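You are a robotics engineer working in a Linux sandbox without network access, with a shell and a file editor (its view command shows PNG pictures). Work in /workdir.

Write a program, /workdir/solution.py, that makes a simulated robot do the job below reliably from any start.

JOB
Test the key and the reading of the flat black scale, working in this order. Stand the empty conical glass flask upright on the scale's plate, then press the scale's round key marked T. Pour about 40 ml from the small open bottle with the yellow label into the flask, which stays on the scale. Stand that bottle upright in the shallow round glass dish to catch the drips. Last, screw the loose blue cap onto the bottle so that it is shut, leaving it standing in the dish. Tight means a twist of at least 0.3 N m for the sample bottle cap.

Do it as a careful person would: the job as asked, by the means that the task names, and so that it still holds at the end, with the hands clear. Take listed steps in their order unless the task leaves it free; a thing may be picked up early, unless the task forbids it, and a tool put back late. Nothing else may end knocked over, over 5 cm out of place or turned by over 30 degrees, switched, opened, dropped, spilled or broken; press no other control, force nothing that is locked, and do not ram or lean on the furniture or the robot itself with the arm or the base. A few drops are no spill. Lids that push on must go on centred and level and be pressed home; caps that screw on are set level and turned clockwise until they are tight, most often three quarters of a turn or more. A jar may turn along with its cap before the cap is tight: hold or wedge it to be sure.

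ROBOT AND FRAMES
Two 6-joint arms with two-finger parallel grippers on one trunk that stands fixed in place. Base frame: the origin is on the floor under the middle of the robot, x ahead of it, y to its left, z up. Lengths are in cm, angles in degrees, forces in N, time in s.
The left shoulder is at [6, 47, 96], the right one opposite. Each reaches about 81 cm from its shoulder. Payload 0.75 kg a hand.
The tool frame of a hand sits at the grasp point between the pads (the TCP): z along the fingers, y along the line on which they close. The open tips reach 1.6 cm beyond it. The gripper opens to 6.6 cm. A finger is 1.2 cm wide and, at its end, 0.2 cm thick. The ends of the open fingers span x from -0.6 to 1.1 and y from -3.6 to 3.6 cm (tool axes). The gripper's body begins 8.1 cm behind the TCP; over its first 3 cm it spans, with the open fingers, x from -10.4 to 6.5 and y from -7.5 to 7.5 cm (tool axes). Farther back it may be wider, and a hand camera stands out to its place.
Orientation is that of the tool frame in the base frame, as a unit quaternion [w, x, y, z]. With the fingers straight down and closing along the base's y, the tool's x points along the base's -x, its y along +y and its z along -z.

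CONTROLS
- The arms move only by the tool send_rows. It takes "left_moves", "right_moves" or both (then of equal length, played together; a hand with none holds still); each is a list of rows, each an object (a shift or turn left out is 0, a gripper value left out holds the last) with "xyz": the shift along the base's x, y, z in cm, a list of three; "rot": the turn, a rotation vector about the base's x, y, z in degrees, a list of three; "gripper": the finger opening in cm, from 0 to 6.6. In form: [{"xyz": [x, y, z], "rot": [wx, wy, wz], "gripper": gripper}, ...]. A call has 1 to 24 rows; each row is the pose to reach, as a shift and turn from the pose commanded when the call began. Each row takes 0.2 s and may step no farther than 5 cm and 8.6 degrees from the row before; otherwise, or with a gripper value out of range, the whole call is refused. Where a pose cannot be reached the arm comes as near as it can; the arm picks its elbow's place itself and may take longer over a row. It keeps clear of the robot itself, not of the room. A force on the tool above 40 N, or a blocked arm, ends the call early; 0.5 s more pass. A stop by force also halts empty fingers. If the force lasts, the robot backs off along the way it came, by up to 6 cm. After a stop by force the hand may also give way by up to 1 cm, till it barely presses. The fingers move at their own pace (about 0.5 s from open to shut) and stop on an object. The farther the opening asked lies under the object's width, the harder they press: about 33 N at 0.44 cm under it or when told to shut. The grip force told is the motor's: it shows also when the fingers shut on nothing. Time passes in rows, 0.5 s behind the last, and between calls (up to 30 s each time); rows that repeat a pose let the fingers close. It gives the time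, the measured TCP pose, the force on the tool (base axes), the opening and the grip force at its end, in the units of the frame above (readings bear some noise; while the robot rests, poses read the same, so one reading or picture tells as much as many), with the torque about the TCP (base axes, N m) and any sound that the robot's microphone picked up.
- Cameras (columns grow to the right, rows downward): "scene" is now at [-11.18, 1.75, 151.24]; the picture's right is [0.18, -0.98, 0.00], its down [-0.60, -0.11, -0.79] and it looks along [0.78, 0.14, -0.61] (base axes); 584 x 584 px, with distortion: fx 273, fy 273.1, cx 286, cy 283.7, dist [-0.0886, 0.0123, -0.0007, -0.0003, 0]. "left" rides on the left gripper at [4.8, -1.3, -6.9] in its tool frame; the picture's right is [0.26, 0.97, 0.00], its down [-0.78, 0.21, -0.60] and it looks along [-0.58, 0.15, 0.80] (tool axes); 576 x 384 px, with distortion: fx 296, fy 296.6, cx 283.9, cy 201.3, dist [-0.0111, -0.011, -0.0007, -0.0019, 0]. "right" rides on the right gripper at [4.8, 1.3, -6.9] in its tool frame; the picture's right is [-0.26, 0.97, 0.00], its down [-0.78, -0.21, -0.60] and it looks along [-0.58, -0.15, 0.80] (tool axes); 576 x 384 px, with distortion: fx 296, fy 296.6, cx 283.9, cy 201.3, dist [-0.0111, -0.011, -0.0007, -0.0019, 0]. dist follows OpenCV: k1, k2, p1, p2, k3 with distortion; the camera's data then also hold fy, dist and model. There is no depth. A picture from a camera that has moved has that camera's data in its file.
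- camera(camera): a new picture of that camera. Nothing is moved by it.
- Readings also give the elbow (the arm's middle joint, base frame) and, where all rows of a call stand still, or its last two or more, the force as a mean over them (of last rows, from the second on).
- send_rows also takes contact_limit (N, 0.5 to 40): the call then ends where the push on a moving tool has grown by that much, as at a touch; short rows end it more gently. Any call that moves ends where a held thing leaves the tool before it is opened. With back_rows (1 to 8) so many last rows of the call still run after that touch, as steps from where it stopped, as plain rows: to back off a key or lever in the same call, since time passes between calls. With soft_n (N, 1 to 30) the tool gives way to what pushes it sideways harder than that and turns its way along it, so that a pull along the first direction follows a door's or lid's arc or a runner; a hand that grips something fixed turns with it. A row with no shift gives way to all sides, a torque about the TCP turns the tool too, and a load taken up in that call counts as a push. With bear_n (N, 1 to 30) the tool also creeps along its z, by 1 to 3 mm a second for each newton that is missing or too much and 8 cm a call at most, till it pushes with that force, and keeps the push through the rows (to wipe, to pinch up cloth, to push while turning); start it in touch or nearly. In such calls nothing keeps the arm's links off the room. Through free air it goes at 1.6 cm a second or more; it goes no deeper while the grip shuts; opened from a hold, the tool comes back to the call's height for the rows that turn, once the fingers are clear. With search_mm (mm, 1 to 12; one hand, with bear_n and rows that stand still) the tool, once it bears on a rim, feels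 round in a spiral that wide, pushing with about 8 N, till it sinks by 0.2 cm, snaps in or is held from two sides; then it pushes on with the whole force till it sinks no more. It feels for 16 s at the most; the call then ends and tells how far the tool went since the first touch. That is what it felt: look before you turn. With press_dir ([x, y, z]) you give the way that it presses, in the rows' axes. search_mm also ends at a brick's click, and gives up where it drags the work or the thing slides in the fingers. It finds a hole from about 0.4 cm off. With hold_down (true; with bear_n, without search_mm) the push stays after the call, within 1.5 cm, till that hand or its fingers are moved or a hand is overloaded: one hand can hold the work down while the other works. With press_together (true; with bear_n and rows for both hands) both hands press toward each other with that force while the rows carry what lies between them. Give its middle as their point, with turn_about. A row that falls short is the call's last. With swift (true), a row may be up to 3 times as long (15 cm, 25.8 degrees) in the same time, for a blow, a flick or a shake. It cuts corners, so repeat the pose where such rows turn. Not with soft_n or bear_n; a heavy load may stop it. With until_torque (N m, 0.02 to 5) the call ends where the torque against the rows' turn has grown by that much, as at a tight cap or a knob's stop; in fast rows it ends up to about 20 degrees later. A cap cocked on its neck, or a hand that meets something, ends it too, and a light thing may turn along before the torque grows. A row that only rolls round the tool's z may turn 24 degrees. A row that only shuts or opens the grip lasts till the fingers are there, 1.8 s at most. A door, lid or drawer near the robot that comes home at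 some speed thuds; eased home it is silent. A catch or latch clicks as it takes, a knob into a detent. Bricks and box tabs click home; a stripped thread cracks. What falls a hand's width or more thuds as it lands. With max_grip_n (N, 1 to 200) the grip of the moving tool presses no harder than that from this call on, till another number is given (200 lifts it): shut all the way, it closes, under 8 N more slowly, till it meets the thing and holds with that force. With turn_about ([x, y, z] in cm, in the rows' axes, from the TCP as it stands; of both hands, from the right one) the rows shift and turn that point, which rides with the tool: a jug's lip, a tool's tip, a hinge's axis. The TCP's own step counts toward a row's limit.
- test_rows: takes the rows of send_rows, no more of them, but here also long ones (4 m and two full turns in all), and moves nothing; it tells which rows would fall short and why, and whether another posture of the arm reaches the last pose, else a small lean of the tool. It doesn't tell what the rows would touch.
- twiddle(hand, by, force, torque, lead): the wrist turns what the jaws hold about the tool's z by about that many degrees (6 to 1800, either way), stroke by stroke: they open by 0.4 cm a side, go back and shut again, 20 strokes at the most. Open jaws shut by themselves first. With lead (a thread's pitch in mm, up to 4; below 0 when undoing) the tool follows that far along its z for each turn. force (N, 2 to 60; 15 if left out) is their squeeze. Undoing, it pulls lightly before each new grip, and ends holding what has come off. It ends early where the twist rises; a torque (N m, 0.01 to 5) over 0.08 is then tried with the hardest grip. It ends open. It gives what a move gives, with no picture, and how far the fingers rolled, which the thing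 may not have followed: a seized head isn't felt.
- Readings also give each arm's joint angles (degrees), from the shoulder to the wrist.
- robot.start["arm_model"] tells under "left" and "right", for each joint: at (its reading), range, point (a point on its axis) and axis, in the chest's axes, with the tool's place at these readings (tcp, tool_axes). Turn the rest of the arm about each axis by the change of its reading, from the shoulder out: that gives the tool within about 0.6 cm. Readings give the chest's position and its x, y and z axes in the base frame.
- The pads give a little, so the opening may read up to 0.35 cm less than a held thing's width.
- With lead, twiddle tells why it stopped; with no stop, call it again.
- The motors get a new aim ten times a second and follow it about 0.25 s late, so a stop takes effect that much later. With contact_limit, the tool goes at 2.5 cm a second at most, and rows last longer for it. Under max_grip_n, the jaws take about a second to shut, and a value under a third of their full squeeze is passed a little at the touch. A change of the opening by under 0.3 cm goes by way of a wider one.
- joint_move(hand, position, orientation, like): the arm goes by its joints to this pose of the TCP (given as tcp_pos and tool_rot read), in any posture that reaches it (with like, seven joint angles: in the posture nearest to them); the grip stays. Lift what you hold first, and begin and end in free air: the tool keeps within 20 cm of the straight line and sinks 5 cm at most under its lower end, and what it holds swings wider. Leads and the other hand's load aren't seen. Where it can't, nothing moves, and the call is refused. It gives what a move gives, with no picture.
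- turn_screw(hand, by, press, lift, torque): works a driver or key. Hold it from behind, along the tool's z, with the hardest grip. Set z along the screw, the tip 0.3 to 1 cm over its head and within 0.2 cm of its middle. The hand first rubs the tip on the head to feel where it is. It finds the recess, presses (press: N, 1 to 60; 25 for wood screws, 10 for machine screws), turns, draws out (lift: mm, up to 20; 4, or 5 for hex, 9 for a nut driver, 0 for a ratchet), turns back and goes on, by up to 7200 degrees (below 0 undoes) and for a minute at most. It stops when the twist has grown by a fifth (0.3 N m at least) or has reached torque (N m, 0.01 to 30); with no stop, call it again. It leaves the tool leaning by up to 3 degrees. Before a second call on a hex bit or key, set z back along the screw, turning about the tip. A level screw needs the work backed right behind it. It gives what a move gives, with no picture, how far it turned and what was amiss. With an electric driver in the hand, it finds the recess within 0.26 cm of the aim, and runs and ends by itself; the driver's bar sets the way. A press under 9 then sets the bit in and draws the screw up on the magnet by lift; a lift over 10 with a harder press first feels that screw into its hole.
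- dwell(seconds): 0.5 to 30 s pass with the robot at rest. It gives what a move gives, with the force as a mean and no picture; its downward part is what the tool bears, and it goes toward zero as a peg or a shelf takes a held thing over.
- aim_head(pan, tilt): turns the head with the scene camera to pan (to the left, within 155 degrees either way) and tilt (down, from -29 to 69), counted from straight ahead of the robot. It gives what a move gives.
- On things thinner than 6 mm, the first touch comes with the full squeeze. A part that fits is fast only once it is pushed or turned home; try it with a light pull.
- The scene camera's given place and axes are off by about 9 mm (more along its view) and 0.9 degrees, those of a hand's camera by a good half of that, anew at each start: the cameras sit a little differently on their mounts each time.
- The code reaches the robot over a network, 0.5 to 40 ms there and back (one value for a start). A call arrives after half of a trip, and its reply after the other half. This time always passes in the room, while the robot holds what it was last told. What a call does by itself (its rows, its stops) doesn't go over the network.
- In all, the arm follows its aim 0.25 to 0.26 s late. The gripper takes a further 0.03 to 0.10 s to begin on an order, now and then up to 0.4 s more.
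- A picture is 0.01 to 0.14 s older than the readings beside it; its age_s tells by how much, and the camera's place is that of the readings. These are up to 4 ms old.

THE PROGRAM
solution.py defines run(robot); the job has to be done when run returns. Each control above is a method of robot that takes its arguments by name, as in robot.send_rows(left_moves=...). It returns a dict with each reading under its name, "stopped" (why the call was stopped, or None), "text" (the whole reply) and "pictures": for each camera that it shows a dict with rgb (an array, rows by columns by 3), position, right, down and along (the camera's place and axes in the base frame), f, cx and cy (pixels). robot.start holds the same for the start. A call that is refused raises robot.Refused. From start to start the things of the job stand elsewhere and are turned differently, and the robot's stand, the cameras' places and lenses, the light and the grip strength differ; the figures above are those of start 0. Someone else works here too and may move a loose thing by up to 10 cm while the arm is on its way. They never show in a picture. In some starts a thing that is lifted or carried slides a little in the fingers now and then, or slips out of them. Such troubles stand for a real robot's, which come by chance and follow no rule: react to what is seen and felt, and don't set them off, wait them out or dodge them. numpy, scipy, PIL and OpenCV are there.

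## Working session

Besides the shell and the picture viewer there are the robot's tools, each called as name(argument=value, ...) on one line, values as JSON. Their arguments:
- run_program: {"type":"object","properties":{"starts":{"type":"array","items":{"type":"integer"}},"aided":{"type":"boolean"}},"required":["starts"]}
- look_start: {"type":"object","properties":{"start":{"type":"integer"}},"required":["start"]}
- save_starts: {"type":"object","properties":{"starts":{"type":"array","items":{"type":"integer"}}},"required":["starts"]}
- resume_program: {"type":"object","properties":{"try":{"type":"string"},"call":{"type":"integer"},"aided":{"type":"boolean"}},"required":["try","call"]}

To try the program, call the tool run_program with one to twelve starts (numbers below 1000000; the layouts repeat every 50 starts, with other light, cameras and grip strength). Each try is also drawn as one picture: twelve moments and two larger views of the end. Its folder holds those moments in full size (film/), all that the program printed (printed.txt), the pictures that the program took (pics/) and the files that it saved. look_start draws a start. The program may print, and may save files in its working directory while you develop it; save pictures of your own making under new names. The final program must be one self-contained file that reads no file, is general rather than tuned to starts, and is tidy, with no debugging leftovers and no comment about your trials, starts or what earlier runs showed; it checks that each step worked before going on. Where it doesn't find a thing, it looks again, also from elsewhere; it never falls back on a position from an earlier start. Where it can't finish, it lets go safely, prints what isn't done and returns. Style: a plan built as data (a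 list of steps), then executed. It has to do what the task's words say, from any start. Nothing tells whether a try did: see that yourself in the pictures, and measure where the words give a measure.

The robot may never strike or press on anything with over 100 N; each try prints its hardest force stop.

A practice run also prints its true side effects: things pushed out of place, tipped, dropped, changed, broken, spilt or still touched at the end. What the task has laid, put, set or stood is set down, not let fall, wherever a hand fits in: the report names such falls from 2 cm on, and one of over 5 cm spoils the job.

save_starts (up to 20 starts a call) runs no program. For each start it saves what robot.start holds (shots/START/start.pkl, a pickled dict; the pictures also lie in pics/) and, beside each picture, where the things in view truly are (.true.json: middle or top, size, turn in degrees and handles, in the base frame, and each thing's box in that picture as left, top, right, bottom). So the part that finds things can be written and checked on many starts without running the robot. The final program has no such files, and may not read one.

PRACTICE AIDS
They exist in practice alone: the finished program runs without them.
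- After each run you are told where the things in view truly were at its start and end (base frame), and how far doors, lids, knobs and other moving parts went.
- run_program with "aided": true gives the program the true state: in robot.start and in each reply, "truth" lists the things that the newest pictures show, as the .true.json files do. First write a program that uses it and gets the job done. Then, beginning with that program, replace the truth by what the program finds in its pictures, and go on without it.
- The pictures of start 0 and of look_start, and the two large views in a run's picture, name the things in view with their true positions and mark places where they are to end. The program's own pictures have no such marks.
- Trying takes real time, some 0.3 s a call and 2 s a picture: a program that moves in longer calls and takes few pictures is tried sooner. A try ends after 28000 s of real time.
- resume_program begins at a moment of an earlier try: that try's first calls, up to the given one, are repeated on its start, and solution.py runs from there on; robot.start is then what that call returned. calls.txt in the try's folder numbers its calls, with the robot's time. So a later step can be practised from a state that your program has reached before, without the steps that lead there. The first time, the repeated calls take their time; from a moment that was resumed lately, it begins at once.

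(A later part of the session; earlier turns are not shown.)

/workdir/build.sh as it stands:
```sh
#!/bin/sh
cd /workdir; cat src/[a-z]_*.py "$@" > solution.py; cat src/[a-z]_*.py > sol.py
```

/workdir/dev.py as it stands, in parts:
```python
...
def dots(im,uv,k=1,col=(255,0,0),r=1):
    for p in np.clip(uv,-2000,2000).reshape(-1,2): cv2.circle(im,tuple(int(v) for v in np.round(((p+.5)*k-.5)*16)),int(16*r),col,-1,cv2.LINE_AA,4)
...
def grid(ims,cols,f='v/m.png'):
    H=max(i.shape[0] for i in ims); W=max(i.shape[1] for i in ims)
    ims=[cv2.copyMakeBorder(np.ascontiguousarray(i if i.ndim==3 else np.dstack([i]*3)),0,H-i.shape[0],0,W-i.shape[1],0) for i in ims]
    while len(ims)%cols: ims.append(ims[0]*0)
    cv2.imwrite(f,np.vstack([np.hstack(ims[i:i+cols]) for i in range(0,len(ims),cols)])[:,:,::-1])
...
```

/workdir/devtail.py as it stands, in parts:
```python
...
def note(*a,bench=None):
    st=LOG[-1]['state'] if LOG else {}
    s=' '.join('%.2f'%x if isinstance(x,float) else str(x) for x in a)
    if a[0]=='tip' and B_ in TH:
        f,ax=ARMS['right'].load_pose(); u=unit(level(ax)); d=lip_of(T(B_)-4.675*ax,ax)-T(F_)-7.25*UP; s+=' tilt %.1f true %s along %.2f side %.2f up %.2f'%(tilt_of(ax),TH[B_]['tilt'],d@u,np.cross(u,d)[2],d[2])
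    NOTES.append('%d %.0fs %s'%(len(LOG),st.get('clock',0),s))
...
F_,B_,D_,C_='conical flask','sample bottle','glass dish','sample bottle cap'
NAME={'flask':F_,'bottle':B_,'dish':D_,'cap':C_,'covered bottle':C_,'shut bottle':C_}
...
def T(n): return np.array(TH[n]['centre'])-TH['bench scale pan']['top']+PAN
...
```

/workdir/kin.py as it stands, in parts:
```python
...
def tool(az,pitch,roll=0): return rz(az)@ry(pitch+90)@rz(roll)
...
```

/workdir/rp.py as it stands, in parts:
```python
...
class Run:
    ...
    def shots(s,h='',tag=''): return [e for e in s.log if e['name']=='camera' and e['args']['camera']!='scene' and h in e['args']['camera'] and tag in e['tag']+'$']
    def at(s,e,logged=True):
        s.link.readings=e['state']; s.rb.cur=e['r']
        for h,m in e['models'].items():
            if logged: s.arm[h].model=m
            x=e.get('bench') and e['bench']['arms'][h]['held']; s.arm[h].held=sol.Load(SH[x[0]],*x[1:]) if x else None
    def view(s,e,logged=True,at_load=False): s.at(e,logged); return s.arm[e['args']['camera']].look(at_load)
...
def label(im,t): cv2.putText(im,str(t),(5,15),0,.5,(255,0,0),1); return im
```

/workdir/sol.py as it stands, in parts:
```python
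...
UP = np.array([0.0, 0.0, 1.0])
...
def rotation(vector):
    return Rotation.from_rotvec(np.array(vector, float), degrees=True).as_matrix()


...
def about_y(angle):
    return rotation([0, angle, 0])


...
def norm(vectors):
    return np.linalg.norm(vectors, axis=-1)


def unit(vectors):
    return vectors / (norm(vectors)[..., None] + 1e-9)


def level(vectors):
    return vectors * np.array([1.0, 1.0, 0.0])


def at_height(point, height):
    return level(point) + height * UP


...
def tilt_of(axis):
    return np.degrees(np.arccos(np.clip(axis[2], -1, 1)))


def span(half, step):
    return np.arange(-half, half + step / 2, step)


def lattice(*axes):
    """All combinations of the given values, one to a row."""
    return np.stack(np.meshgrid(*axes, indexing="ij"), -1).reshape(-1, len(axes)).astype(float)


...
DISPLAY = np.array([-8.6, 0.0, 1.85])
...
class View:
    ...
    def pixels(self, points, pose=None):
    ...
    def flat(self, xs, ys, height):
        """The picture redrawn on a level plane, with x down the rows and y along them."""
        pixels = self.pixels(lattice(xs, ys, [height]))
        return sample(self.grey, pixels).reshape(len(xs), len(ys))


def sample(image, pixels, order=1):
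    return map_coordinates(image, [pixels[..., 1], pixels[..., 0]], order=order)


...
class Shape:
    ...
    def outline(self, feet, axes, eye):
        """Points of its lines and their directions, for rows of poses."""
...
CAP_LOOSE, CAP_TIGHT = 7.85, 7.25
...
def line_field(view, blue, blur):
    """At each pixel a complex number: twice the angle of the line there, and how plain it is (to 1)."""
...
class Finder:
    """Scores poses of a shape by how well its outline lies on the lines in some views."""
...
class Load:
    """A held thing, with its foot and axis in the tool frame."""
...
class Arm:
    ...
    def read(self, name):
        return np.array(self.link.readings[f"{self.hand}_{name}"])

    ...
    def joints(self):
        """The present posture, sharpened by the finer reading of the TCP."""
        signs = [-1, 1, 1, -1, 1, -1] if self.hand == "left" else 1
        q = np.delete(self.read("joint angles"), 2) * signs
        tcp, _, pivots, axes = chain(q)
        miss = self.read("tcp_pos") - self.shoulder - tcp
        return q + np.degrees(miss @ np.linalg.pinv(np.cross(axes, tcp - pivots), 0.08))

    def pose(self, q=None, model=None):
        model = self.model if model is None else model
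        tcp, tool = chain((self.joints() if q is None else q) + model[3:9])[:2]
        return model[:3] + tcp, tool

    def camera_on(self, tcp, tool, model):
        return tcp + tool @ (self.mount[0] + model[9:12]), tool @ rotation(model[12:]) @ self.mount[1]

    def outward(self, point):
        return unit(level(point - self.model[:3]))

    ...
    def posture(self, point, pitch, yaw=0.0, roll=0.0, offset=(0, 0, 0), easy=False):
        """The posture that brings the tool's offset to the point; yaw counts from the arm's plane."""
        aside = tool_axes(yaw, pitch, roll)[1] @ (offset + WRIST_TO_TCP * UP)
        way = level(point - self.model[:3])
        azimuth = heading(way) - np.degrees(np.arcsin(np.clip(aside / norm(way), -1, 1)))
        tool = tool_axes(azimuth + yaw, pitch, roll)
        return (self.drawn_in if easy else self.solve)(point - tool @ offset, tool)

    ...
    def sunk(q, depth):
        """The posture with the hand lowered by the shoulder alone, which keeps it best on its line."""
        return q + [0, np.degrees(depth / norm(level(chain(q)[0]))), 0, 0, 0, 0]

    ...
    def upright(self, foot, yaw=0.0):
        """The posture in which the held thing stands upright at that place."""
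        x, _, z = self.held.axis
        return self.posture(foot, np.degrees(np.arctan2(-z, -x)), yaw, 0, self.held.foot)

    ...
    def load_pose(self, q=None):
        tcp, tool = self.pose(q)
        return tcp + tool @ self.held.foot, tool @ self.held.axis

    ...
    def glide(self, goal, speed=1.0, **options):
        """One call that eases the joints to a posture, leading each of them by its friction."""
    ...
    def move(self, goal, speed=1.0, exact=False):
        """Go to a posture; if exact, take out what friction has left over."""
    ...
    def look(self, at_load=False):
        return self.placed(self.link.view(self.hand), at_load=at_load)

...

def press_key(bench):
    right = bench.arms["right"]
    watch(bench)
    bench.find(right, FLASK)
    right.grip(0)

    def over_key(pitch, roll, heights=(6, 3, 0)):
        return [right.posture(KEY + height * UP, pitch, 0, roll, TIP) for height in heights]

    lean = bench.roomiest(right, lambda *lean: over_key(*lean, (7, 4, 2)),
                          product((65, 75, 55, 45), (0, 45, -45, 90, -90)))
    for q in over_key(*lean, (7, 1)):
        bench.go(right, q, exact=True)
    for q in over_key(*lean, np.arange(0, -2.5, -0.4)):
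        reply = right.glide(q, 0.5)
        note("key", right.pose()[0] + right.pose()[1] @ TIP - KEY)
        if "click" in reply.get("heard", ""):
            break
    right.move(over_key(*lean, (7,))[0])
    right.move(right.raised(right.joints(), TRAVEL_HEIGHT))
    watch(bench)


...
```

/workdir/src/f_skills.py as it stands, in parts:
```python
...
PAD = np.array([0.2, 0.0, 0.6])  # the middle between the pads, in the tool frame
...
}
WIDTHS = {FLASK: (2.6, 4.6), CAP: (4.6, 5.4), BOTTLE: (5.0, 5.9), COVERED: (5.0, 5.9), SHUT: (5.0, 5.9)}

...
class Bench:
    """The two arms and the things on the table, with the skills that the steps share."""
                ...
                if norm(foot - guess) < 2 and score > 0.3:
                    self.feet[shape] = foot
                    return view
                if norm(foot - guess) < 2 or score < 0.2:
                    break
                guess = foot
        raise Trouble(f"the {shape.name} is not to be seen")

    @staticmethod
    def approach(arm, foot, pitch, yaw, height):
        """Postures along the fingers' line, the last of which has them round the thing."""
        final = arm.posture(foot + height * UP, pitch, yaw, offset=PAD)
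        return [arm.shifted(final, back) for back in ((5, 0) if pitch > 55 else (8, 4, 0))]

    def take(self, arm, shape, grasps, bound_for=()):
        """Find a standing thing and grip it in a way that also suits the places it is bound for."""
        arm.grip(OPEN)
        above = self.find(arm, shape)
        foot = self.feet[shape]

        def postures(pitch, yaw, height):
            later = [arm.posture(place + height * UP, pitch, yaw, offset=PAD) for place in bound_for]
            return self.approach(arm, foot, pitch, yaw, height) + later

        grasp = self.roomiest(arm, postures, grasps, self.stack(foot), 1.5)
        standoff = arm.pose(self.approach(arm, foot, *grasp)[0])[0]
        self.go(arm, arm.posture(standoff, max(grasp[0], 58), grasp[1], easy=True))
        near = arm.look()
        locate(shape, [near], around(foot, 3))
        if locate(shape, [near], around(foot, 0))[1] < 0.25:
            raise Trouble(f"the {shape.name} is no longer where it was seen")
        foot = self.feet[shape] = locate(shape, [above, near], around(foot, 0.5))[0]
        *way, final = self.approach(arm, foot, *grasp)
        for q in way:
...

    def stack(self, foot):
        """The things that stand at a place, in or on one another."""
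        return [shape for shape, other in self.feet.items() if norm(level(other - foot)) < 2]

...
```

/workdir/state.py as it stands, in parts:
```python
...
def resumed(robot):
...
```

```bash
cd /workdir && grep ' R \|down\|STOP' runs/028_start35/notes.txt | cut -c1-330; grep exact runs/028_start35/notes.txt | cut -d' ' -f6- | tr '\n' ' '
```

```text
9 299s down [ 1.98  1.64  1.01  0.5   0.23 -0.04 -0.09] [-0.3  -4.79 -0.95 -0.02  0.02 -0.04]
10 299s R plain 0 0 miss [-0.   -0.06] off 0.00 0.00 z 11.6 tilt 1/0 -> -0.09 off 0.19 -0.06 z 9.4 tilt 3/2
22 311s down [ 1.96  1.2   0.98  0.51  0.04 -0.07] [ 0.01 -2.    0.34  0.05 -0.48  0.06]
23 311s R plain 0.12 0 miss [-0.09  0.02] off -0.10 0.03 z 11.4 tilt 0/0 -> -0.07 off 0.22 0.04 z 9.4 tilt 3/3
34 321s down [1.93 1.6  0.86 0.43 0.18 0.11] [-0.11 -1.23 -0.97  0.11  0.18  0.  ]
35 321s R plain -0.12 0 miss [-0.1   0.02] off 0.00 0.00 z 11.4 tilt 0/0 -> 0.11 off 0.19 -0.06 z 9.6 tilt 2/2
46 332s down [ 2.    1.55  0.95  0.75  0.19 -0.05 -0.06] [-0.03 -2.25  0.28 -0.16 -0.68 -0.03]
47 332s R plain 0 0.12 miss [-0.09  0.1 ] off -0.10 0.03 z 11.5 tilt 1/1 -> -0.06 off 0.19 -0.06 z 9.4 tilt 2/2
56 340s down [1.93 1.39 0.88 0.43 0.27] [-0.28 -0.82 -0.3   0.04 -0.4  -0.02]
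57 340s R plain 0 -0.12 miss [-0.15 -0.  ] off -0.10 0.03 z 11.4 tilt 0/0 -> 0.27 off 0.12 0.07 z 9.8 tilt 2/2
66 349s down [1.95 1.44 0.81 0.23 0.39] [ 0.29  3.63  0.98 -0.09 -0.16  0.02]
67 349s R plain 0.22 0 miss [-0.11  0.1 ] off -0.03 -0.10 z 11.4 tilt 0/0 -> 0.39 off 0.19 -0.06 z 9.9 tilt 3/3
76 357s down [ 1.91  1.18  0.83  0.43  0.07 -0.06] [ 0.14 -1.74  2.2  -0.12 -0.43 -0.01]
77 357s R plain -0.22 0 miss [-0.08 -0.02] off -0.10 0.03 z 11.4 tilt 1/1 -> -0.06 off 0.32 0.01 z 9.4 tilt 3/3
87 366s down [ 1.91  1.37  0.87  0.47  0.14 -0.06 -0.08] [ 0.08 -4.02 -3.63 -0.14  0.2   0.01]
88 366s R plain 0 0.22 miss [ 0.01 -0.02] off -0.10 0.03 z 11.4 tilt 1/1 -> -0.08 off 0.12 0.07 z 9.4 tilt 2/2
99 377s down [ 1.96  1.41  1.05  0.63  0.3  -0.05 -0.09] [ 0.33 -1.85  1.5  -0.12 -0.65  0.04]
100 377s R plain 0 -0.22 miss [-0.06 -0.05] off -0.10 0.03 z 11.4 tilt 1/1 -> -0.09 off 0.19 -0.06 z 9.4 tilt 3/2
112 392s down [ 0.25 -0.11 -0.13] [ 0.24 -3.51 -0.06 -0.07 -0.32  0.02]
113 392s R hook 0 0 off -1.14 0.03 z 11.0 tilt 15/15 | off -1.04 -0.00 z 10.8 tilt 14/14 | off 0.03 0.10 z 9.9 tilt 1/1 -> -0.13 off 0.10 -0.03 z 9.4 tilt 1/1
127 410s down [ 0.42 -0.12 -0.13] [ 0.01 -5.   -1.22  0.01 -0.28  0.03]
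128 410s R hook 0.30 0 off -1.04 -0.00 z 11.0 tilt 15/15 | off -1.04 -0.00 z 10.9 tilt 15/15 | off -0.10 0.03 z 10.4 tilt 0/1 -> -0.13 off 0.00 0.00 z 9.3 tilt 1/1
141 425s down [ 0.33 -0.11 -0.14] [ 0.48 -4.97 -0.85 -0.16 -0.42 -0.01]
142 425s R hook -0.30 0 off -1.04 -0.01 z 11.0 tilt 15/15 | off -1.04 -0.00 z 10.8 tilt 15/14 | off 0.00 0.00 z 9.9 tilt 1/1 -> -0.14 off 0.10 -0.03 z 9.3 tilt 1/1
156 443s down [ 0.3  -0.12 -0.14] [-0.04 -5.74 -1.25 -0.05  0.12 -0.  ]
157 443s R hook 0 0.30 off -1.04 0.00 z 11.0 tilt 15/15 | off -1.04 0.01 z 10.7 tilt 15/15 | off 0.00 0.00 z 10.1 tilt 0/0 -> -0.14 off 0.10 -0.03 z 9.4 tilt 1/1
169 457s down [ 0.34 -0.12 -0.14] [-0.16 -4.24  0.27 -0.19  0.22 -0.06]
170 457s R hook 0 -0.30 off -1.07 -0.10 z 11.1 tilt 15/15 | off -1.07 -0.10 z 10.8 tilt 15/15 | off 0.00 0.00 z 10.4 tilt 1/1 -> -0.14 off 0.12 0.07 z 9.4 tilt 1/1
184 474s down [ 0.3  -0.12 -0.14] [ 0.04 -4.85 -0.59 -0.04 -0.02  0.02]
185 474s R hook 0.25 0.25 off -1.14 0.04 z 11.1 tilt 15/15 | off -1.07 -0.09 z 10.7 tilt 15/15 | off -0.12 -0.07 z 10.4 tilt 1/1 -> -0.14 off 0.10 -0.03 z 9.3 tilt 1/1
193 500s R search off -0.03 -0.10 z 9.3 tilt 1/1 [('stopped', None), ('clock', 500.0), ('the right tool went since the first touch', [0.6, -0.18, -0.02])]
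 1 [ 0.08 -0.04 -0.02]  4 [-0.03  0.02 -0.04]  3 [-0.03  0.01 -0.07]  2 [-0.05  0.09  0.  ]  2 [-0.07 -0.02 -0.07]  2 [-0.06  0.08 -0.05]  1 [-0.01 -0.01 -0.08]  1 [ 0.08  0.01 -0.09]  2 [ 0.01 -0.04 -0.03]  1 [-0.02  0.02 -0.09]  3 [-0.04  0.04 -0.01]  2 [-0.06 -0.09 -0.07]  3 [-0.06  0.02 -0.1 ]  1 [-0.04  0.02  0.05]  3 [-0.09  0.05  0.02]  4 [-0.14 -0.06 -0.01] 
```

```bash
cd /workdir; cat > e15.py <<'E'
def main(robot):
    b=resumed(robot); a=b.arms['right']
    def see():
        a.look(True); u=a.outward(T(B_)); d=T(C_)-T(B_); return 'off %.2f %.2f z %.1f/%.1f tilt %s/%s'%(d@u,np.cross(u,d)[2],T(C_)[2],T(B_)[2],TH[C_]['tilt'],TH[B_]['tilt'])
    def target(ex,ey):
        a.look(True); f,ax=a.load_pose(); err=level(f+1.25*ax-T(C_)); u=a.outward(T(B_))
        return at_height(T(B_),.4+CAP_LOOSE)+err+ex*u+ey*np.cross(UP,u),u
    for ex,ey in[(.3,0),(-.3,0),(0,.3),(0,-.3),(.25,.25),(0,0)]:
        spot,u=target(ex,ey)
        x,_,z=a.held.axis; pitch=np.degrees(np.arctan2(-z,-x)); edge=a.held.foot+2.3*np.array([-z,0,x])
        hook=lambda lean,out,up: a.posture(spot+(out-2.3)*u+up*UP,pitch-lean,0,0,edge)
        a.move(hook(15,-.5,2.3),.5); s0=see()
        if T(B_)[2]>5.4: note('R attached'); return
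        a.move(hook(15,-.5,1.0),.3,exact=True); s1=see()
        a.move(hook(15,.4,1.0),.2); s2=see(); a.move(hook(0,.4,1.0),.3); s3=see(); a.move(hook(0,0,1.0),.3)
        note('R hook',ex,ey,s1,'|',s2,'|',s3,'|',see())
        a.move(a.sunk(a.joints(),-1.4),.5)
    for ex,ey in[(.25,0),(-.25,0),(0,.25),(0,-.25),(.15,0),(-.15,0),(0,.15),(0,-.15)]:
        spot,u=target(ex,ey)
        a.move(a.sunk(a.upright(spot+1.4*UP),-.6),.5,exact=True); s=see(); d=a.load_pose()[0]-spot
        if T(B_)[2]>5.4: note('R attached'); return
        a.glide(a.sunk(a.joints(),1.0),.2); note('R plain',ex,ey,'miss',np.array([d@u,np.cross(u,d)[2]]),s,'->',float(a.load_pose()[0][2]-spot[2]),see())
        a.move(a.sunk(a.joints(),-1.1),.5)
E
./build.sh devtail.py state.py e15.py
```

```text
(no output)
```

resume_program(try="027_start35", call=179, aided=true)

```text
start 35: the program ran to its end; ended at 419 s after 136 calls; force stops 0; side effects: sample bottle/cap is still touched; picture: runs/029_start35/film.png
truly, at the start (base frame, cm): conical flask middle [42.4, 9.6, 97.2], turned 36.0 degrees; bench scale pan top [50.8, -10.0, 91.8], turned -90.0 degrees; bench scale tare button middle [40.4, -15.5, 91.9], slid to -0.0 (shut 0.0, open 0.2); sample bottle middle [55.0, -34.6, 94.7], turned 61.0 degrees; glass dish middle [41.9, -35.9, 90.7], turned -95.0 degrees; hood light switch middle [50.9, 35.0, 130.0], turned to 14.0 degrees (shut -14.0, open 14.0); fan switch middle [50.9, 35.0, 137.0], turned to 14.0 degrees (shut -14.0, open 14.0); sample bottle cap middle [32.5, -15.0, 91.2], turned -90.0 degrees
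truly, at the end (base frame, cm): conical flask middle [50.8, -10.0, 99.0], turned 32.0 degrees; bench scale pan top [50.8, -10.0, 91.8], turned -90.0 degrees; bench scale tare button middle [40.4, -15.5, 91.9], slid to -0.0 (shut 0.0, open 0.2); sample bottle middle [42.5, -35.9, 95.1], turned 59.0 degrees; glass dish middle [42.0, -35.9, 90.7], turned -95.0 degrees; sample bottle cap middle [42.3, -36.2, 102.5], turned -113.0 degrees; hood light switch middle [50.9, 35.0, 130.0], turned to 14.0 degrees (shut -14.0, open 14.0); memory module middle [66.2, -24.5, 90.5], turned -85.0 degrees; bench scale middle [49.0, -10.0, 90.9], turned -90.0 degrees; intake tray middle [69.5, -25.0, 91.6], turned -86.0 degrees; fan switch middle [50.9, 35.0, 137.0], turned to 14.0 degrees (shut -14.0, open 14.0); memory module middle [69.6, -25.2, 90.5], turned -87.0 degrees; memory module middle [67.9, -52.8, 91.9], turned -116.0 degrees; memory module middle [68.5, -54.0, 91.9], turned -116.0 degrees; laptop memory module middle [73.3, -28.5, 90.5], turned -84.0 degrees; memory module middle [68.8, -55.9, 93.3], turned -116.0 degrees
truly, parts that move: bench scale tare button slides from 0 (shut) to 2 (open) mm: -0 at the start, -0 to -0 on the way, -0 at the end; hood light switch turns from -14 (shut) to 14 (open) degrees: 14 at the start, 14 to 14 on the way, 14 at the end; fan switch turns from -14 (shut) to 14 (open) degrees: 14 at the start, 14 to 14 on the way, 14 at the end
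```

```bash
cd /workdir && grep ' R \|down\|STOP' runs/029_start35/notes.txt | cut -c1-330
```

```text
11 302s R hook 0.30 0 off -0.54 -0.05 z 11.2/5.1 tilt 16/0 | off 0.00 0.00 z 11.1/5.2 tilt 15/3 | off 0.32 0.01 z 10.3/5.2 tilt 0/3 | off 0.22 0.04 z 10.6/5.1 tilt 0/1
24 316s R hook -0.30 0 off -1.26 -0.05 z 11.1/5.1 tilt 15/0 | off -0.29 0.08 z 10.6/5.1 tilt 14/0 | off -0.10 0.03 z 9.8/5.1 tilt 1/0 | off -0.32 -0.01 z 10.1/5.1 tilt 0/1
37 330s R hook 0 0.30 off -0.99 0.19 z 10.8/5.1 tilt 15/0 | off -0.48 0.14 z 10.9/5.2 tilt 15/5 | off 0.06 0.19 z 10.0/5.1 tilt 0/0 | off -0.04 0.22 z 10.1/5.1 tilt 0/0
52 346s R hook 0 -0.30 off -0.81 -0.28 z 10.9/5.1 tilt 15/0 | off -0.37 -0.20 z 10.6/5.1 tilt 15/0 | off 0.29 -0.08 z 10.1/5.2 tilt 0/3 | off -0.06 -0.19 z 10.2/5.1 tilt 0/1
64 359s R hook 0.25 0.25 off -0.45 0.24 z 10.7/5.1 tilt 15/0 | off 0.03 0.10 z 10.8/5.2 tilt 15/3 | off 0.41 -0.02 z 9.9/5.2 tilt 1/4 | off 0.22 0.04 z 10.0/5.1 tilt 0/0
77 373s R hook 0 0 off -0.76 -0.09 z 10.6/5.1 tilt 15/0 | off 0.00 0.00 z 10.8/5.1 tilt 15/2 | off 0.29 -0.08 z 10.0/5.1 tilt 0/1 | off 0.10 -0.03 z 10.0/5.1 tilt 0/0
83 377s R plain 0.25 0 miss [-0.15 -0.03] off 0.00 0.00 z 11.1/5.1 tilt 1/0 -> 0.89 off 0.22 0.04 z 10.0/5.1 tilt 1/0
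92 385s R plain -0.25 0 miss [-0.06 -0.07] off -0.32 -0.01 z 11.2/5.1 tilt 1/0 -> 1.83 off -0.38 0.11 z 10.9/5.0 tilt 1/0
101 392s R plain 0 0.25 miss [-0.09  0.04] off -0.14 0.25 z 11.2/5.1 tilt 1/0 -> 1.84 off -0.23 0.28 z 11.0/5.0 tilt 0/0
108 398s R plain 0 -0.25 miss [-0.06 -0.08] off -0.08 -0.29 z 11.2/5.1 tilt 1/0 -> 1.81 off 0.04 -0.22 z 10.9/5.1 tilt 1/0
114 402s R plain 0.15 0 miss [-0.04  0.05] off 0.00 0.00 z 11.1/5.1 tilt 1/0 -> 1.31 off 0.12 0.07 z 10.4/5.1 tilt 0/0
122 408s R plain -0.15 0 miss [-0.03 -0.02] off -0.22 -0.04 z 11.2/5.1 tilt 1/0 -> 1.28 off 0.00 0.00 z 10.4/5.1 tilt 0/0
128 412s R plain 0 0.15 miss [-0.07 -0.09] off -0.10 0.03 z 11.1/5.1 tilt 1/0 -> 1.04 off 0.12 0.07 z 10.1/5.1 tilt 0/0
135 418s R plain 0 -0.15 miss [-0.02 -0.04] off -0.06 -0.19 z 11.0/5.1 tilt 1/0 -> 1.83 off -0.06 -0.19 z 10.9/5.1 tilt 1/1
```

```bash
cd /workdir; ./build.sh; python3 - <<'E'
from rp import *
ims=[]
for n,h,tag,i in[('027_start35','left','pick$',1),('027_start37','left','lower$',0),('027_start35','right','pour/pick$',1),('027_start35','right','stand_bottle/set_down/lower$',0),('027_start37','right','pour$',0),('027_start37','right','lay_cap/pick$',1)]:
    r=Run(n); e=r.shots(h,tag)[i]; v=r.view(e,at_load=True); a=r.arm[h]; f,ax=a.load_pose(); im=v.rgb.astype(np.uint8).copy(); im[v.free==0]//=3
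    p,_=a.held.shape.outline(f[None],ax,v.place); dots(im,v.pixels(p[0]),1,(255,0,0),2); ims.append(label(im,n+tag))
grid(ims,3)
E
```

```text
(no output)
```

View /workdir/v/m.png

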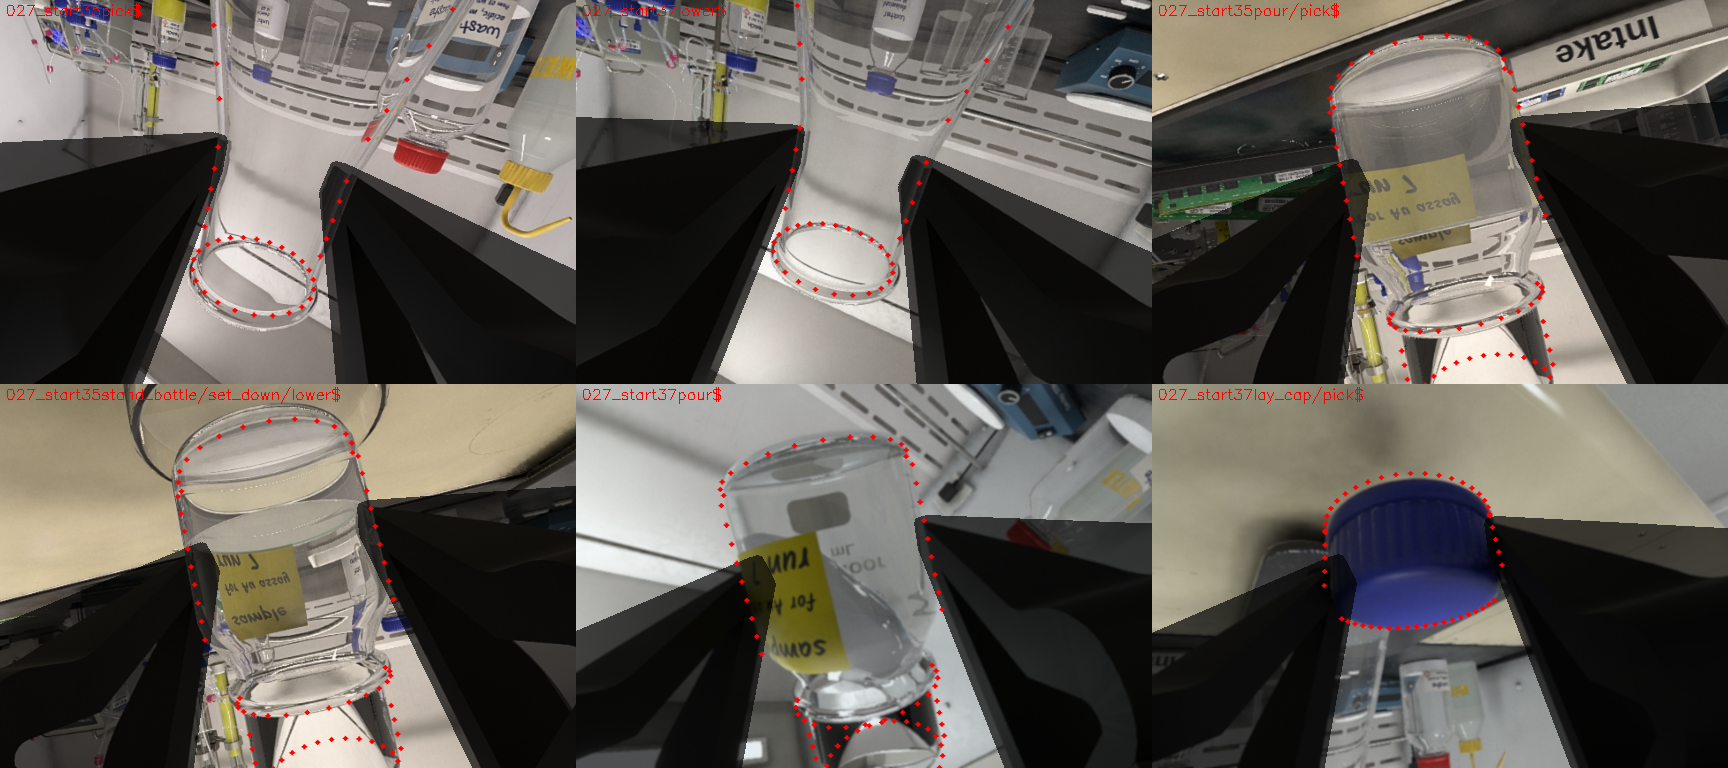

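```bash
cd /workdir && python3 - <<'E'
p='src/f_skills.py'; s=open(p).read()
s=s.replace('''    def stack(self, foot):''','''    @staticmethod
    def check_load(arm):
        """See how the held thing lies in the fingers by now. Gives how far it has slid."""
        held, (tcp, tool) = arm.held, arm.pose()
        view, foot, axis = arm.look(at_load=True), held.foot, held.axis
        for blur, moves in ((3.0, lattice(span(2.7, 0.15), span(0.8, 0.2), span(21, 3))),
                            (1.5, lattice(span(0.2, 0.05), span(0.2, 0.05), span(3, 1)))):
            turns = rotation(np.outer(moves[:, 2], [0, 1, 0]))
            axes = turns @ axis
            feet = PAD + turns @ (foot - PAD) + moves[:, :1] * axes + moves[:, 1:2] * np.cross(axes, [0, 1, 0])
            scores = Finder(held.shape, [view], blur).scores(tcp + feet @ tool.T, axes @ tool.T)
            best = np.argmax(scores - abs(moves) @ SLIDE_COST)
            foot, axis = feet[best], axes[best]
        arm.held = Load(held.shape, foot, axis)
        note("  fit", held.shape.name, float(scores[best]), foot - held.foot, float(np.degrees(np.cross(held.axis, axis)[1])))
        return norm(foot - held.foot)

    def stack(self, foot):''')
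s=s.replace("WIDTHS = {","SLIDE_COST = (0.02, 0.08, 0.003)  # what a slide along a held thing, across it or a pivot has to gain in score\nWIDTHS = {")
open(p,'w').write(s)
E
./build.sh; cat > t21.py <<'E'
from rp import *
rng=np.random.default_rng(0); R={}
def nt(*a): R['s']=a[2]
sol.note=nt
for n in sum((runs(p) for p in sys.argv[1].split(',')),[]):
    r=Run(n); out={}
    for e in r.shots():
        h=e['args']['camera']; r.at(e); a=r.arm[h]
        if not a.held or 'tip' in e['tag'] or NAME[a.held.shape.name] not in [t['name'] for t in e['r']['truth']]: continue
        S=a.held.shape; nm=NAME[S.name]
        if float(sys.argv[2]):
            k=float(sys.argv[2]); Q=sol.about_y(rng.normal(0,5*k)); a.held=sol.Load(S,sol.PAD+Q@(a.held.foot-sol.PAD)+rng.normal(0,.5*k)*Q@a.held.axis,Q@a.held.axis)
        t=time.time(); sol.Bench.check_load(a); f,ax=a.load_pose(); d=(f+ax*S.height/2-r.T(e,nm))@a.pose()[1]; ax_=a.held.axis
        out.setdefault(S.name,[]).append('%.2f(%.2f %.2f %.0f)'%(R['s'],d@ax_,np.cross(ax_,d)[1],sol.tilt_of(ax)-e['th'][nm]['tilt']))
    for k,v in out.items(): print(n,k,*v)
print(time.time()-t)
E
python3 t21.py '026*,027*' 0; python3 t21.py '027*' 1
```

```text
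026_start4 flask 0.40(0.26 0.43 2) 0.41(0.32 0.77 1) 0.34(-0.13 0.64 1) 0.35(0.24 0.63 4)
026_start12 flask 0.20(0.05 0.05 1) 0.23(-0.12 0.23 -1) 0.27(0.32 -0.36 -0) 0.29(0.22 -0.37 -4)
026_start12 bottle 0.36(0.28 0.19 1) 0.36(0.30 0.21 1) 0.34(0.18 0.14 0) 0.32(0.11 0.34 3) 0.40(0.19 0.34 -3) 0.38(0.18 0.35 -3)
026_start21 flask 0.31(0.05 0.12 1) 0.34(0.10 0.12 1)
026_start33 flask 0.40(-0.11 0.05 2) 0.41(-0.09 -0.05 3) 0.37(0.11 0.23 -0) 0.40(-0.14 -0.12 -3)
026_start33 bottle 0.39(0.12 0.09 3) 0.38(-0.00 0.04 -0) 0.38(0.26 0.08 -0) 0.39(0.21 0.04 3) 0.41(0.14 0.16 -0) 0.39(-0.05 0.01 -1)
026_start37 flask 0.23(-1.90 0.03 -0) 0.24(-1.67 0.13 -1) 0.26(0.26 0.06 -0) 0.29(0.11 -0.33 -3)
027_start4 flask 0.35(0.22 1.12 9) 0.29(0.22 0.84 8) 0.29(0.27 0.30 0) 0.28(0.18 0.17 1)
027_start4 bottle 0.37(0.23 -0.00 1) 0.38(0.21 -0.03 1) 0.38(0.19 0.11 0) 0.39(0.33 0.03 1) 0.42(0.27 0.05 3) 0.41(0.26 -0.01 2)
027_start4 cap 0.47(-0.00 -0.08 1) 0.48(0.03 -0.08 0) 0.45(0.06 -0.09 0) 0.48(-0.02 -0.15 1) 0.22(-0.71 -0.42 -31)
027_start21 flask 0.41(0.36 1.25 9) 0.39(0.96 0.35 0) 0.35(-0.19 0.96 4) 0.35(-0.11 0.88 3) 0.34(-0.14 0.72 1) 0.33(-0.15 0.62 1)
027_start35 flask 0.33(0.11 0.14 1) 0.34(0.27 0.31 -0) 0.35(0.27 0.26 1) 0.33(0.12 0.40 0)
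027_start35 bottle 0.39(-0.12 -0.08 0) 0.40(-0.18 -0.03 0) 0.34(0.23 0.46 -1) 0.39(0.01 0.26 3) 0.40(0.04 0.25 3) 0.41(-0.05 0.18 4)
027_start35 cap 0.46(-0.10 0.00 0) 0.46(-0.00 0.03 -0) 0.44(-0.02 -0.14 -0) 0.48(-0.14 -0.11 1) 0.32(-0.41 -0.37 -22)
027_start37 flask 0.29(0.15 -0.03 2) 0.30(-0.12 0.38 3) 0.32(0.04 0.29 1) 0.32(-0.18 0.34 1)
027_start37 bottle 0.41(-0.03 0.30 3) 0.39(-0.10 0.36 -0) 0.39(0.03 0.11 -0) 0.39(0.24 0.34 3) 0.41(0.02 0.26 1) 0.40(0.02 0.39 0)
027_start37 cap 0.36(-0.05 0.01 -1) 0.39(-0.13 -0.00 0) 0.42(-0.07 0.06 0) 0.39(-0.11 0.17 0) 0.37(-0.17 0.35 -1) 0.37(-0.15 0.34 1) 0.37(-0.05 0.17 -0)
0.10777759552001953
027_start4 flask 0.35(0.20 1.15 9) 0.29(0.23 0.83 8) 0.29(0.25 0.26 -0) 0.28(0.16 -0.01 2)
027_start4 bottle 0.36(0.24 -0.02 0) 0.37(0.24 -0.06 -1) 0.38(0.19 0.07 0) 0.39(0.31 0.10 1) 0.41(0.26 0.06 3) 0.41(0.24 -0.01 2)
027_start4 cap 0.46(0.03 -0.13 1) 0.48(0.01 -0.13 3) 0.45(0.06 -0.08 2) 0.49(-0.03 -0.24 6) 0.23(-0.75 -0.42 -29)
027_start21 flask 0.41(0.37 1.32 8) 0.36(-0.26 0.21 -2) 0.35(-0.21 0.95 4) 0.35(-0.11 0.79 2) 0.33(0.19 0.12 -2) 0.31(0.11 1.51 9)
027_start35 flask 0.33(0.10 0.16 1) 0.35(0.27 0.29 0) 0.34(0.25 0.27 0) 0.33(0.23 0.08 -1)
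027_start35 bottle 0.39(-0.13 -0.08 0) 0.40(-0.15 -0.03 0) 0.34(0.28 0.44 -1) 0.39(0.01 0.26 3) 0.40(0.00 0.20 3) 0.41(-0.09 0.20 3)
027_start35 cap 0.46(-0.15 -0.04 3) 0.49(0.01 -0.10 7) 0.43(0.08 -0.11 -7) 0.47(-0.14 -0.06 3) 0.46(-0.08 -0.11 1)
027_start37 flask 0.32(0.29 0.03 3) 0.30(0.27 -0.08 1) 0.31(-0.05 0.30 2) 0.31(0.23 0.35 1)
027_start37 bottle 0.41(-0.04 0.30 3) 0.39(-0.25 0.19 0) 0.39(0.04 0.12 -1) 0.39(0.23 0.33 3) 0.41(0.02 0.29 2) 0.40(0.06 0.43 -0)
027_start37 cap 0.35(-0.07 0.02 0) 0.39(-0.12 -0.00 1) 0.42(-0.06 0.06 1) 0.39(-0.11 0.17 0) 0.38(-0.12 0.20 0) 0.38(-0.09 0.19 1) 0.37(-0.04 0.17 0)
0.10291671752929688
```

```bash
cd /workdir && cat > t22.py <<'E'
from rp import *
from sol import *
def face(shape,foot,axis,eye):
    prof=sorted([(w[i+1],w[i]) for w in shape.walls for i in(0,2)]+[(z,abs(r)) for r,z,*_ in shape.rings])
    zs=np.arange(-0.1,shape.height+.2,.1); rs=np.interp(zs,*zip(*prof))
    front=unit(np.cross(axis,np.cross(eye-foot,axis))); sp=rotation(np.outer(span(70,10),axis))@front
    return (foot+zs[:,None,None]*axis+rs[:,None,None]*sp).reshape(-1,3)
COST=eval(sys.argv[2])
for n in sum((runs(p) for p in sys.argv[1].split(',')),[]):
    r=Run(n); out={}; ref={}
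    for e in r.shots():
        h=e['args']['camera']; r.at(e); a=r.arm[h]
        if not a.held or 'tip' in e['tag'] or NAME[a.held.shape.name] not in [t['name'] for t in e['r']['truth']]: continue
        H=a.held; S=H.shape; nm=NAME[S.name]; v=a.look(True); v.place,v.axes=a.camera_on(np.zeros(3),np.eye(3),a.model)
        if nm not in ref: ref[nm]=v
        t=time.time(); P=face(S,H.foot,H.axis,v.place); P=P[sample(v.free,v.pixels(P),0)>0]; best=np.zeros(3)
        for blur,st,moves in((2.5,2,lattice(span(2.7,.15),[0],span(30,3))),(1.2,1,lattice(span(.25,.05),span(.4,.1),span(4,1)))):
            marks=sample(line_field(ref[nm],False,blur),v.pixels(P[::st]))
            moves=moves+best; turns=rotation(np.outer(moves[:,2],[0,1,0])); axes=turns@H.axis
            shifts=PAD-turns@PAD+moves[:,:1]*axes+moves[:,1:2]*np.cross(axes,[0,1,0])
            px=v.pixels(P[::st]@turns.transpose(0,2,1)+shifts[:,None])
            sc=(sample(line_field(v,False,blur)*v.free,px,0)*marks.conj()).real.sum(1)/(abs(marks)**2).sum()
            i=np.argmax(sc-abs(moves)@COST); best=moves[i]
        a.held=Load(S,turns[i]@H.foot+shifts[i],axes[i])
        f,ax=a.load_pose(); d=(f+ax*S.height/2-r.T(e,nm))@a.pose()[1]; ax_=a.held.axis
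        out.setdefault(S.name,[]).append('%.2f(%.2f %.2f %.0f)'%(sc[i],d@ax_,np.cross(ax_,d)[1],tilt_of(ax)-e['th'][nm]['tilt']))
    for k,v in out.items(): print(n,k,*v)
print(time.time()-t)
E
python3 t22.py '026*,027*' '(.02,.1,.003)'
```

```text
026_start4 flask 1.00(-0.05 0.14 -1) 0.76(-0.09 0.15 -0) 0.57(-0.09 0.05 -1) 0.57(-0.03 0.05 0)
026_start12 flask 1.01(-0.05 0.20 1) 0.76(0.07 0.56 -0) 0.49(0.09 -0.13 -2) 0.47(0.05 -0.04 -2)
026_start12 bottle 1.00(-0.02 0.20 1) 0.78(0.05 0.26 1) 0.54(0.03 0.24 0) 0.55(0.01 0.30 2) 0.61(-0.02 0.26 -2) 0.63(0.02 0.27 -2)
026_start21 flask 1.00(-0.05 0.22 0) 0.86(-0.10 0.07 1)
026_start33 flask 1.00(-0.05 0.20 0) 0.81(-0.02 0.25 -0) 0.49(-0.04 0.23 -0) 0.50(-0.02 0.17 -0)
026_start33 bottle 1.00(-0.02 0.03 0) 0.87(-0.00 0.04 -0) 0.72(0.06 0.08 -0) 0.71(0.02 0.03 0) 0.78(0.09 0.06 -0) 0.81(-0.00 0.01 -1)
026_start37 flask 1.01(-0.05 0.03 -0) 0.66(-0.08 -0.35 4) 0.38(0.04 -0.18 -2) 0.39(-0.02 -0.09 -1)
027_start4 flask 1.01(-0.05 0.18 0) 0.60(-0.07 0.27 1) 0.57(0.07 0.19 -1) 0.53(0.00 0.62 3)
027_start4 bottle 1.00(-0.02 -0.03 0) 0.87(-0.03 -0.06 -0) 0.59(0.04 0.01 0) 0.65(0.08 0.01 -0) 0.72(0.01 -0.02 0) 0.70(0.02 -0.09 1)
027_start4 cap 1.00(-0.10 -0.13 0) 1.05(-0.07 -0.13 -1) 0.97(-0.08 -0.09 -1) 1.02(-0.07 -0.20 1) 0.93(-2.57 -0.42 -31)
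027_start21 flask 1.00(0.05 0.26 0) 0.47(0.95 1.19 5) 0.41(0.86 1.32 7) 0.41(1.22 1.85 11) 0.42(1.13 1.80 10) 0.41(0.92 1.92 12)
027_start35 flask 1.01(-0.05 0.17 0) 0.70(-0.03 0.19 -1) 0.71(-0.04 0.25 0) 0.74(-0.13 0.15 0)
027_start35 bottle 1.00(-0.02 -0.13 0) 0.82(-0.08 -0.18 0) 0.59(0.21 0.04 -0) 0.60(0.10 0.11 1) 0.72(0.12 -0.02 0) 0.73(0.03 -0.05 1)
027_start35 cap 1.00(-0.10 -0.05 0) 1.02(-0.00 -0.02 -0) 1.01(0.03 -0.19 -0) 0.97(-0.14 -0.16 0) 0.74(-0.16 -0.42 -21)
027_start37 flask 1.01(-0.05 0.13 0) 0.68(-0.07 0.16 1) 0.69(0.09 0.19 1) 0.69(-0.02 0.25 1)
027_start37 bottle 1.01(-0.02 -0.03 1) 0.70(-0.00 -0.02 1) 0.52(0.14 -0.14 0) 0.53(0.24 0.02 -0) 0.66(0.02 0.01 1) 0.63(-0.03 0.02 -1)
027_start37 cap 1.01(-0.05 -0.19 -1) 0.92(-0.18 -0.10 0) 0.94(-0.07 -0.14 0) 0.93(-0.16 0.07 -1) 0.69(0.03 -0.05 -4) 0.71(-0.15 0.04 -1) 0.61(-0.05 0.03 -3)
0.09051132202148438
```

```bash
cd /workdir && sed -i 's/line_field(ref\[nm\],False/line_field(ref[nm],S.blue/; s/line_field(v,False/line_field(v,S.blue/' t22.py; python3 t22.py '027*' '(.02,.15,.008)' | grep 'start21\|cap\|35'; cat > t23.py <<'E'
from rp import *
from sol import *
ims=[]
for n in sum((runs(p) for p in sys.argv[1].split(',')),[]):
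    r=Run(n)
    E=[e for e in r.shots('left') if e['tag'].startswith(('press_key','pour'))]
    if len(E)<6: continue
    for e in E[:11]:
        v=r.view(e); im=v.flat(DISPLAY[0]-span(1.7,.05),-span(3.5,.05),DISPLAY[2]); ims.append(im.clip(0,255).astype(np.uint8))
    while len(ims)%11: ims.append(ims[0]*0)
grid(ims,11)
print([t for t in e['r']['truth'] if 'scale' in t['name'] or 'flask' in t['name'] or 'sample' in t['name']])
E
python3 t23.py '021*,026*,027*'
```

```text
027_start4 cap 1.00(-0.10 -0.13 0) 1.08(-0.07 -0.13 -1) 0.90(-0.09 -0.09 0) 1.07(-0.12 -0.20 0) 0.53(0.74 -0.42 -30)
027_start21 flask 1.00(0.05 0.26 0) 0.44(0.92 0.36 -1) 0.38(0.80 0.59 1) 0.37(1.18 1.01 4) 0.38(0.92 0.60 0) 0.37(1.01 0.98 4)
027_start35 flask 1.01(-0.05 0.17 0) 0.70(-0.03 0.19 -1) 0.71(-0.04 0.25 0) 0.74(-0.13 0.15 0)
027_start35 bottle 1.00(-0.02 -0.13 0) 0.82(-0.08 -0.18 0) 0.59(0.21 0.04 -0) 0.59(0.15 0.09 -0) 0.72(0.12 -0.02 0) 0.73(0.03 -0.05 1)
027_start35 cap 1.01(-0.10 -0.05 0) 1.05(-0.00 -0.02 -0) 1.04(-0.02 -0.19 -0) 1.06(-0.14 -0.16 0) 0.79(0.16 -0.42 -17)
027_start37 cap 1.01(-0.05 -0.19 -1) 1.04(-0.13 -0.20 0) 1.15(-0.07 -0.14 0) 1.07(-0.11 -0.03 -1) 0.84(0.03 -0.05 -6) 0.83(0.05 -0.05 -4) 0.74(0.10 -0.07 -7)
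[{'name': 'conical flask', 'centre': [62.9, 2.7, 99.0], 'size': [8.4, 8.4, 14.5], 'yaw': -135.0, 'tilt': 0, 'foot_top_z': [91.8, 106.3]}, {'name': 'bench scale pan', 'top': [65.8, 5.0, 91.8], 'size': [14.6, 14.0], 'yaw': -90.0}, {'name': 'bench scale tare button', 'centre': [55.4, -0.5, 91.9], 'handles': [[55.4, -0.5, 92.1]], 'moves': 'slides', 'axis': [0.0, 0.0, -1.0], 'now': -0.0, 'shut_open': [0.0, 0.2]}, {'name': 'sample bottle', 'centre': [70.4, -4.6, 108.6], 'size': [5.6, 5.6, 9.4], 'yaw': -16.0, 'tilt': 55, 'foot_top_z': [103.2, 113.9]}, {'name': 'bench scale', 'centre': [64.0, 5.0, 90.9], 'size': [17.0, 22.0, 1.8], 'yaw': -90.0, 'tilt': 0, 'foot_top_z': [90.0, 91.8]}, {'name': 'sample bottle cap', 'centre': [47.5, 0.0, 91.2], 'size': [5.2, 5.2, 2.5], 'yaw': -90.0, 'tilt': 0, 'foot_top_z': [90.0, 92.5]}]
```

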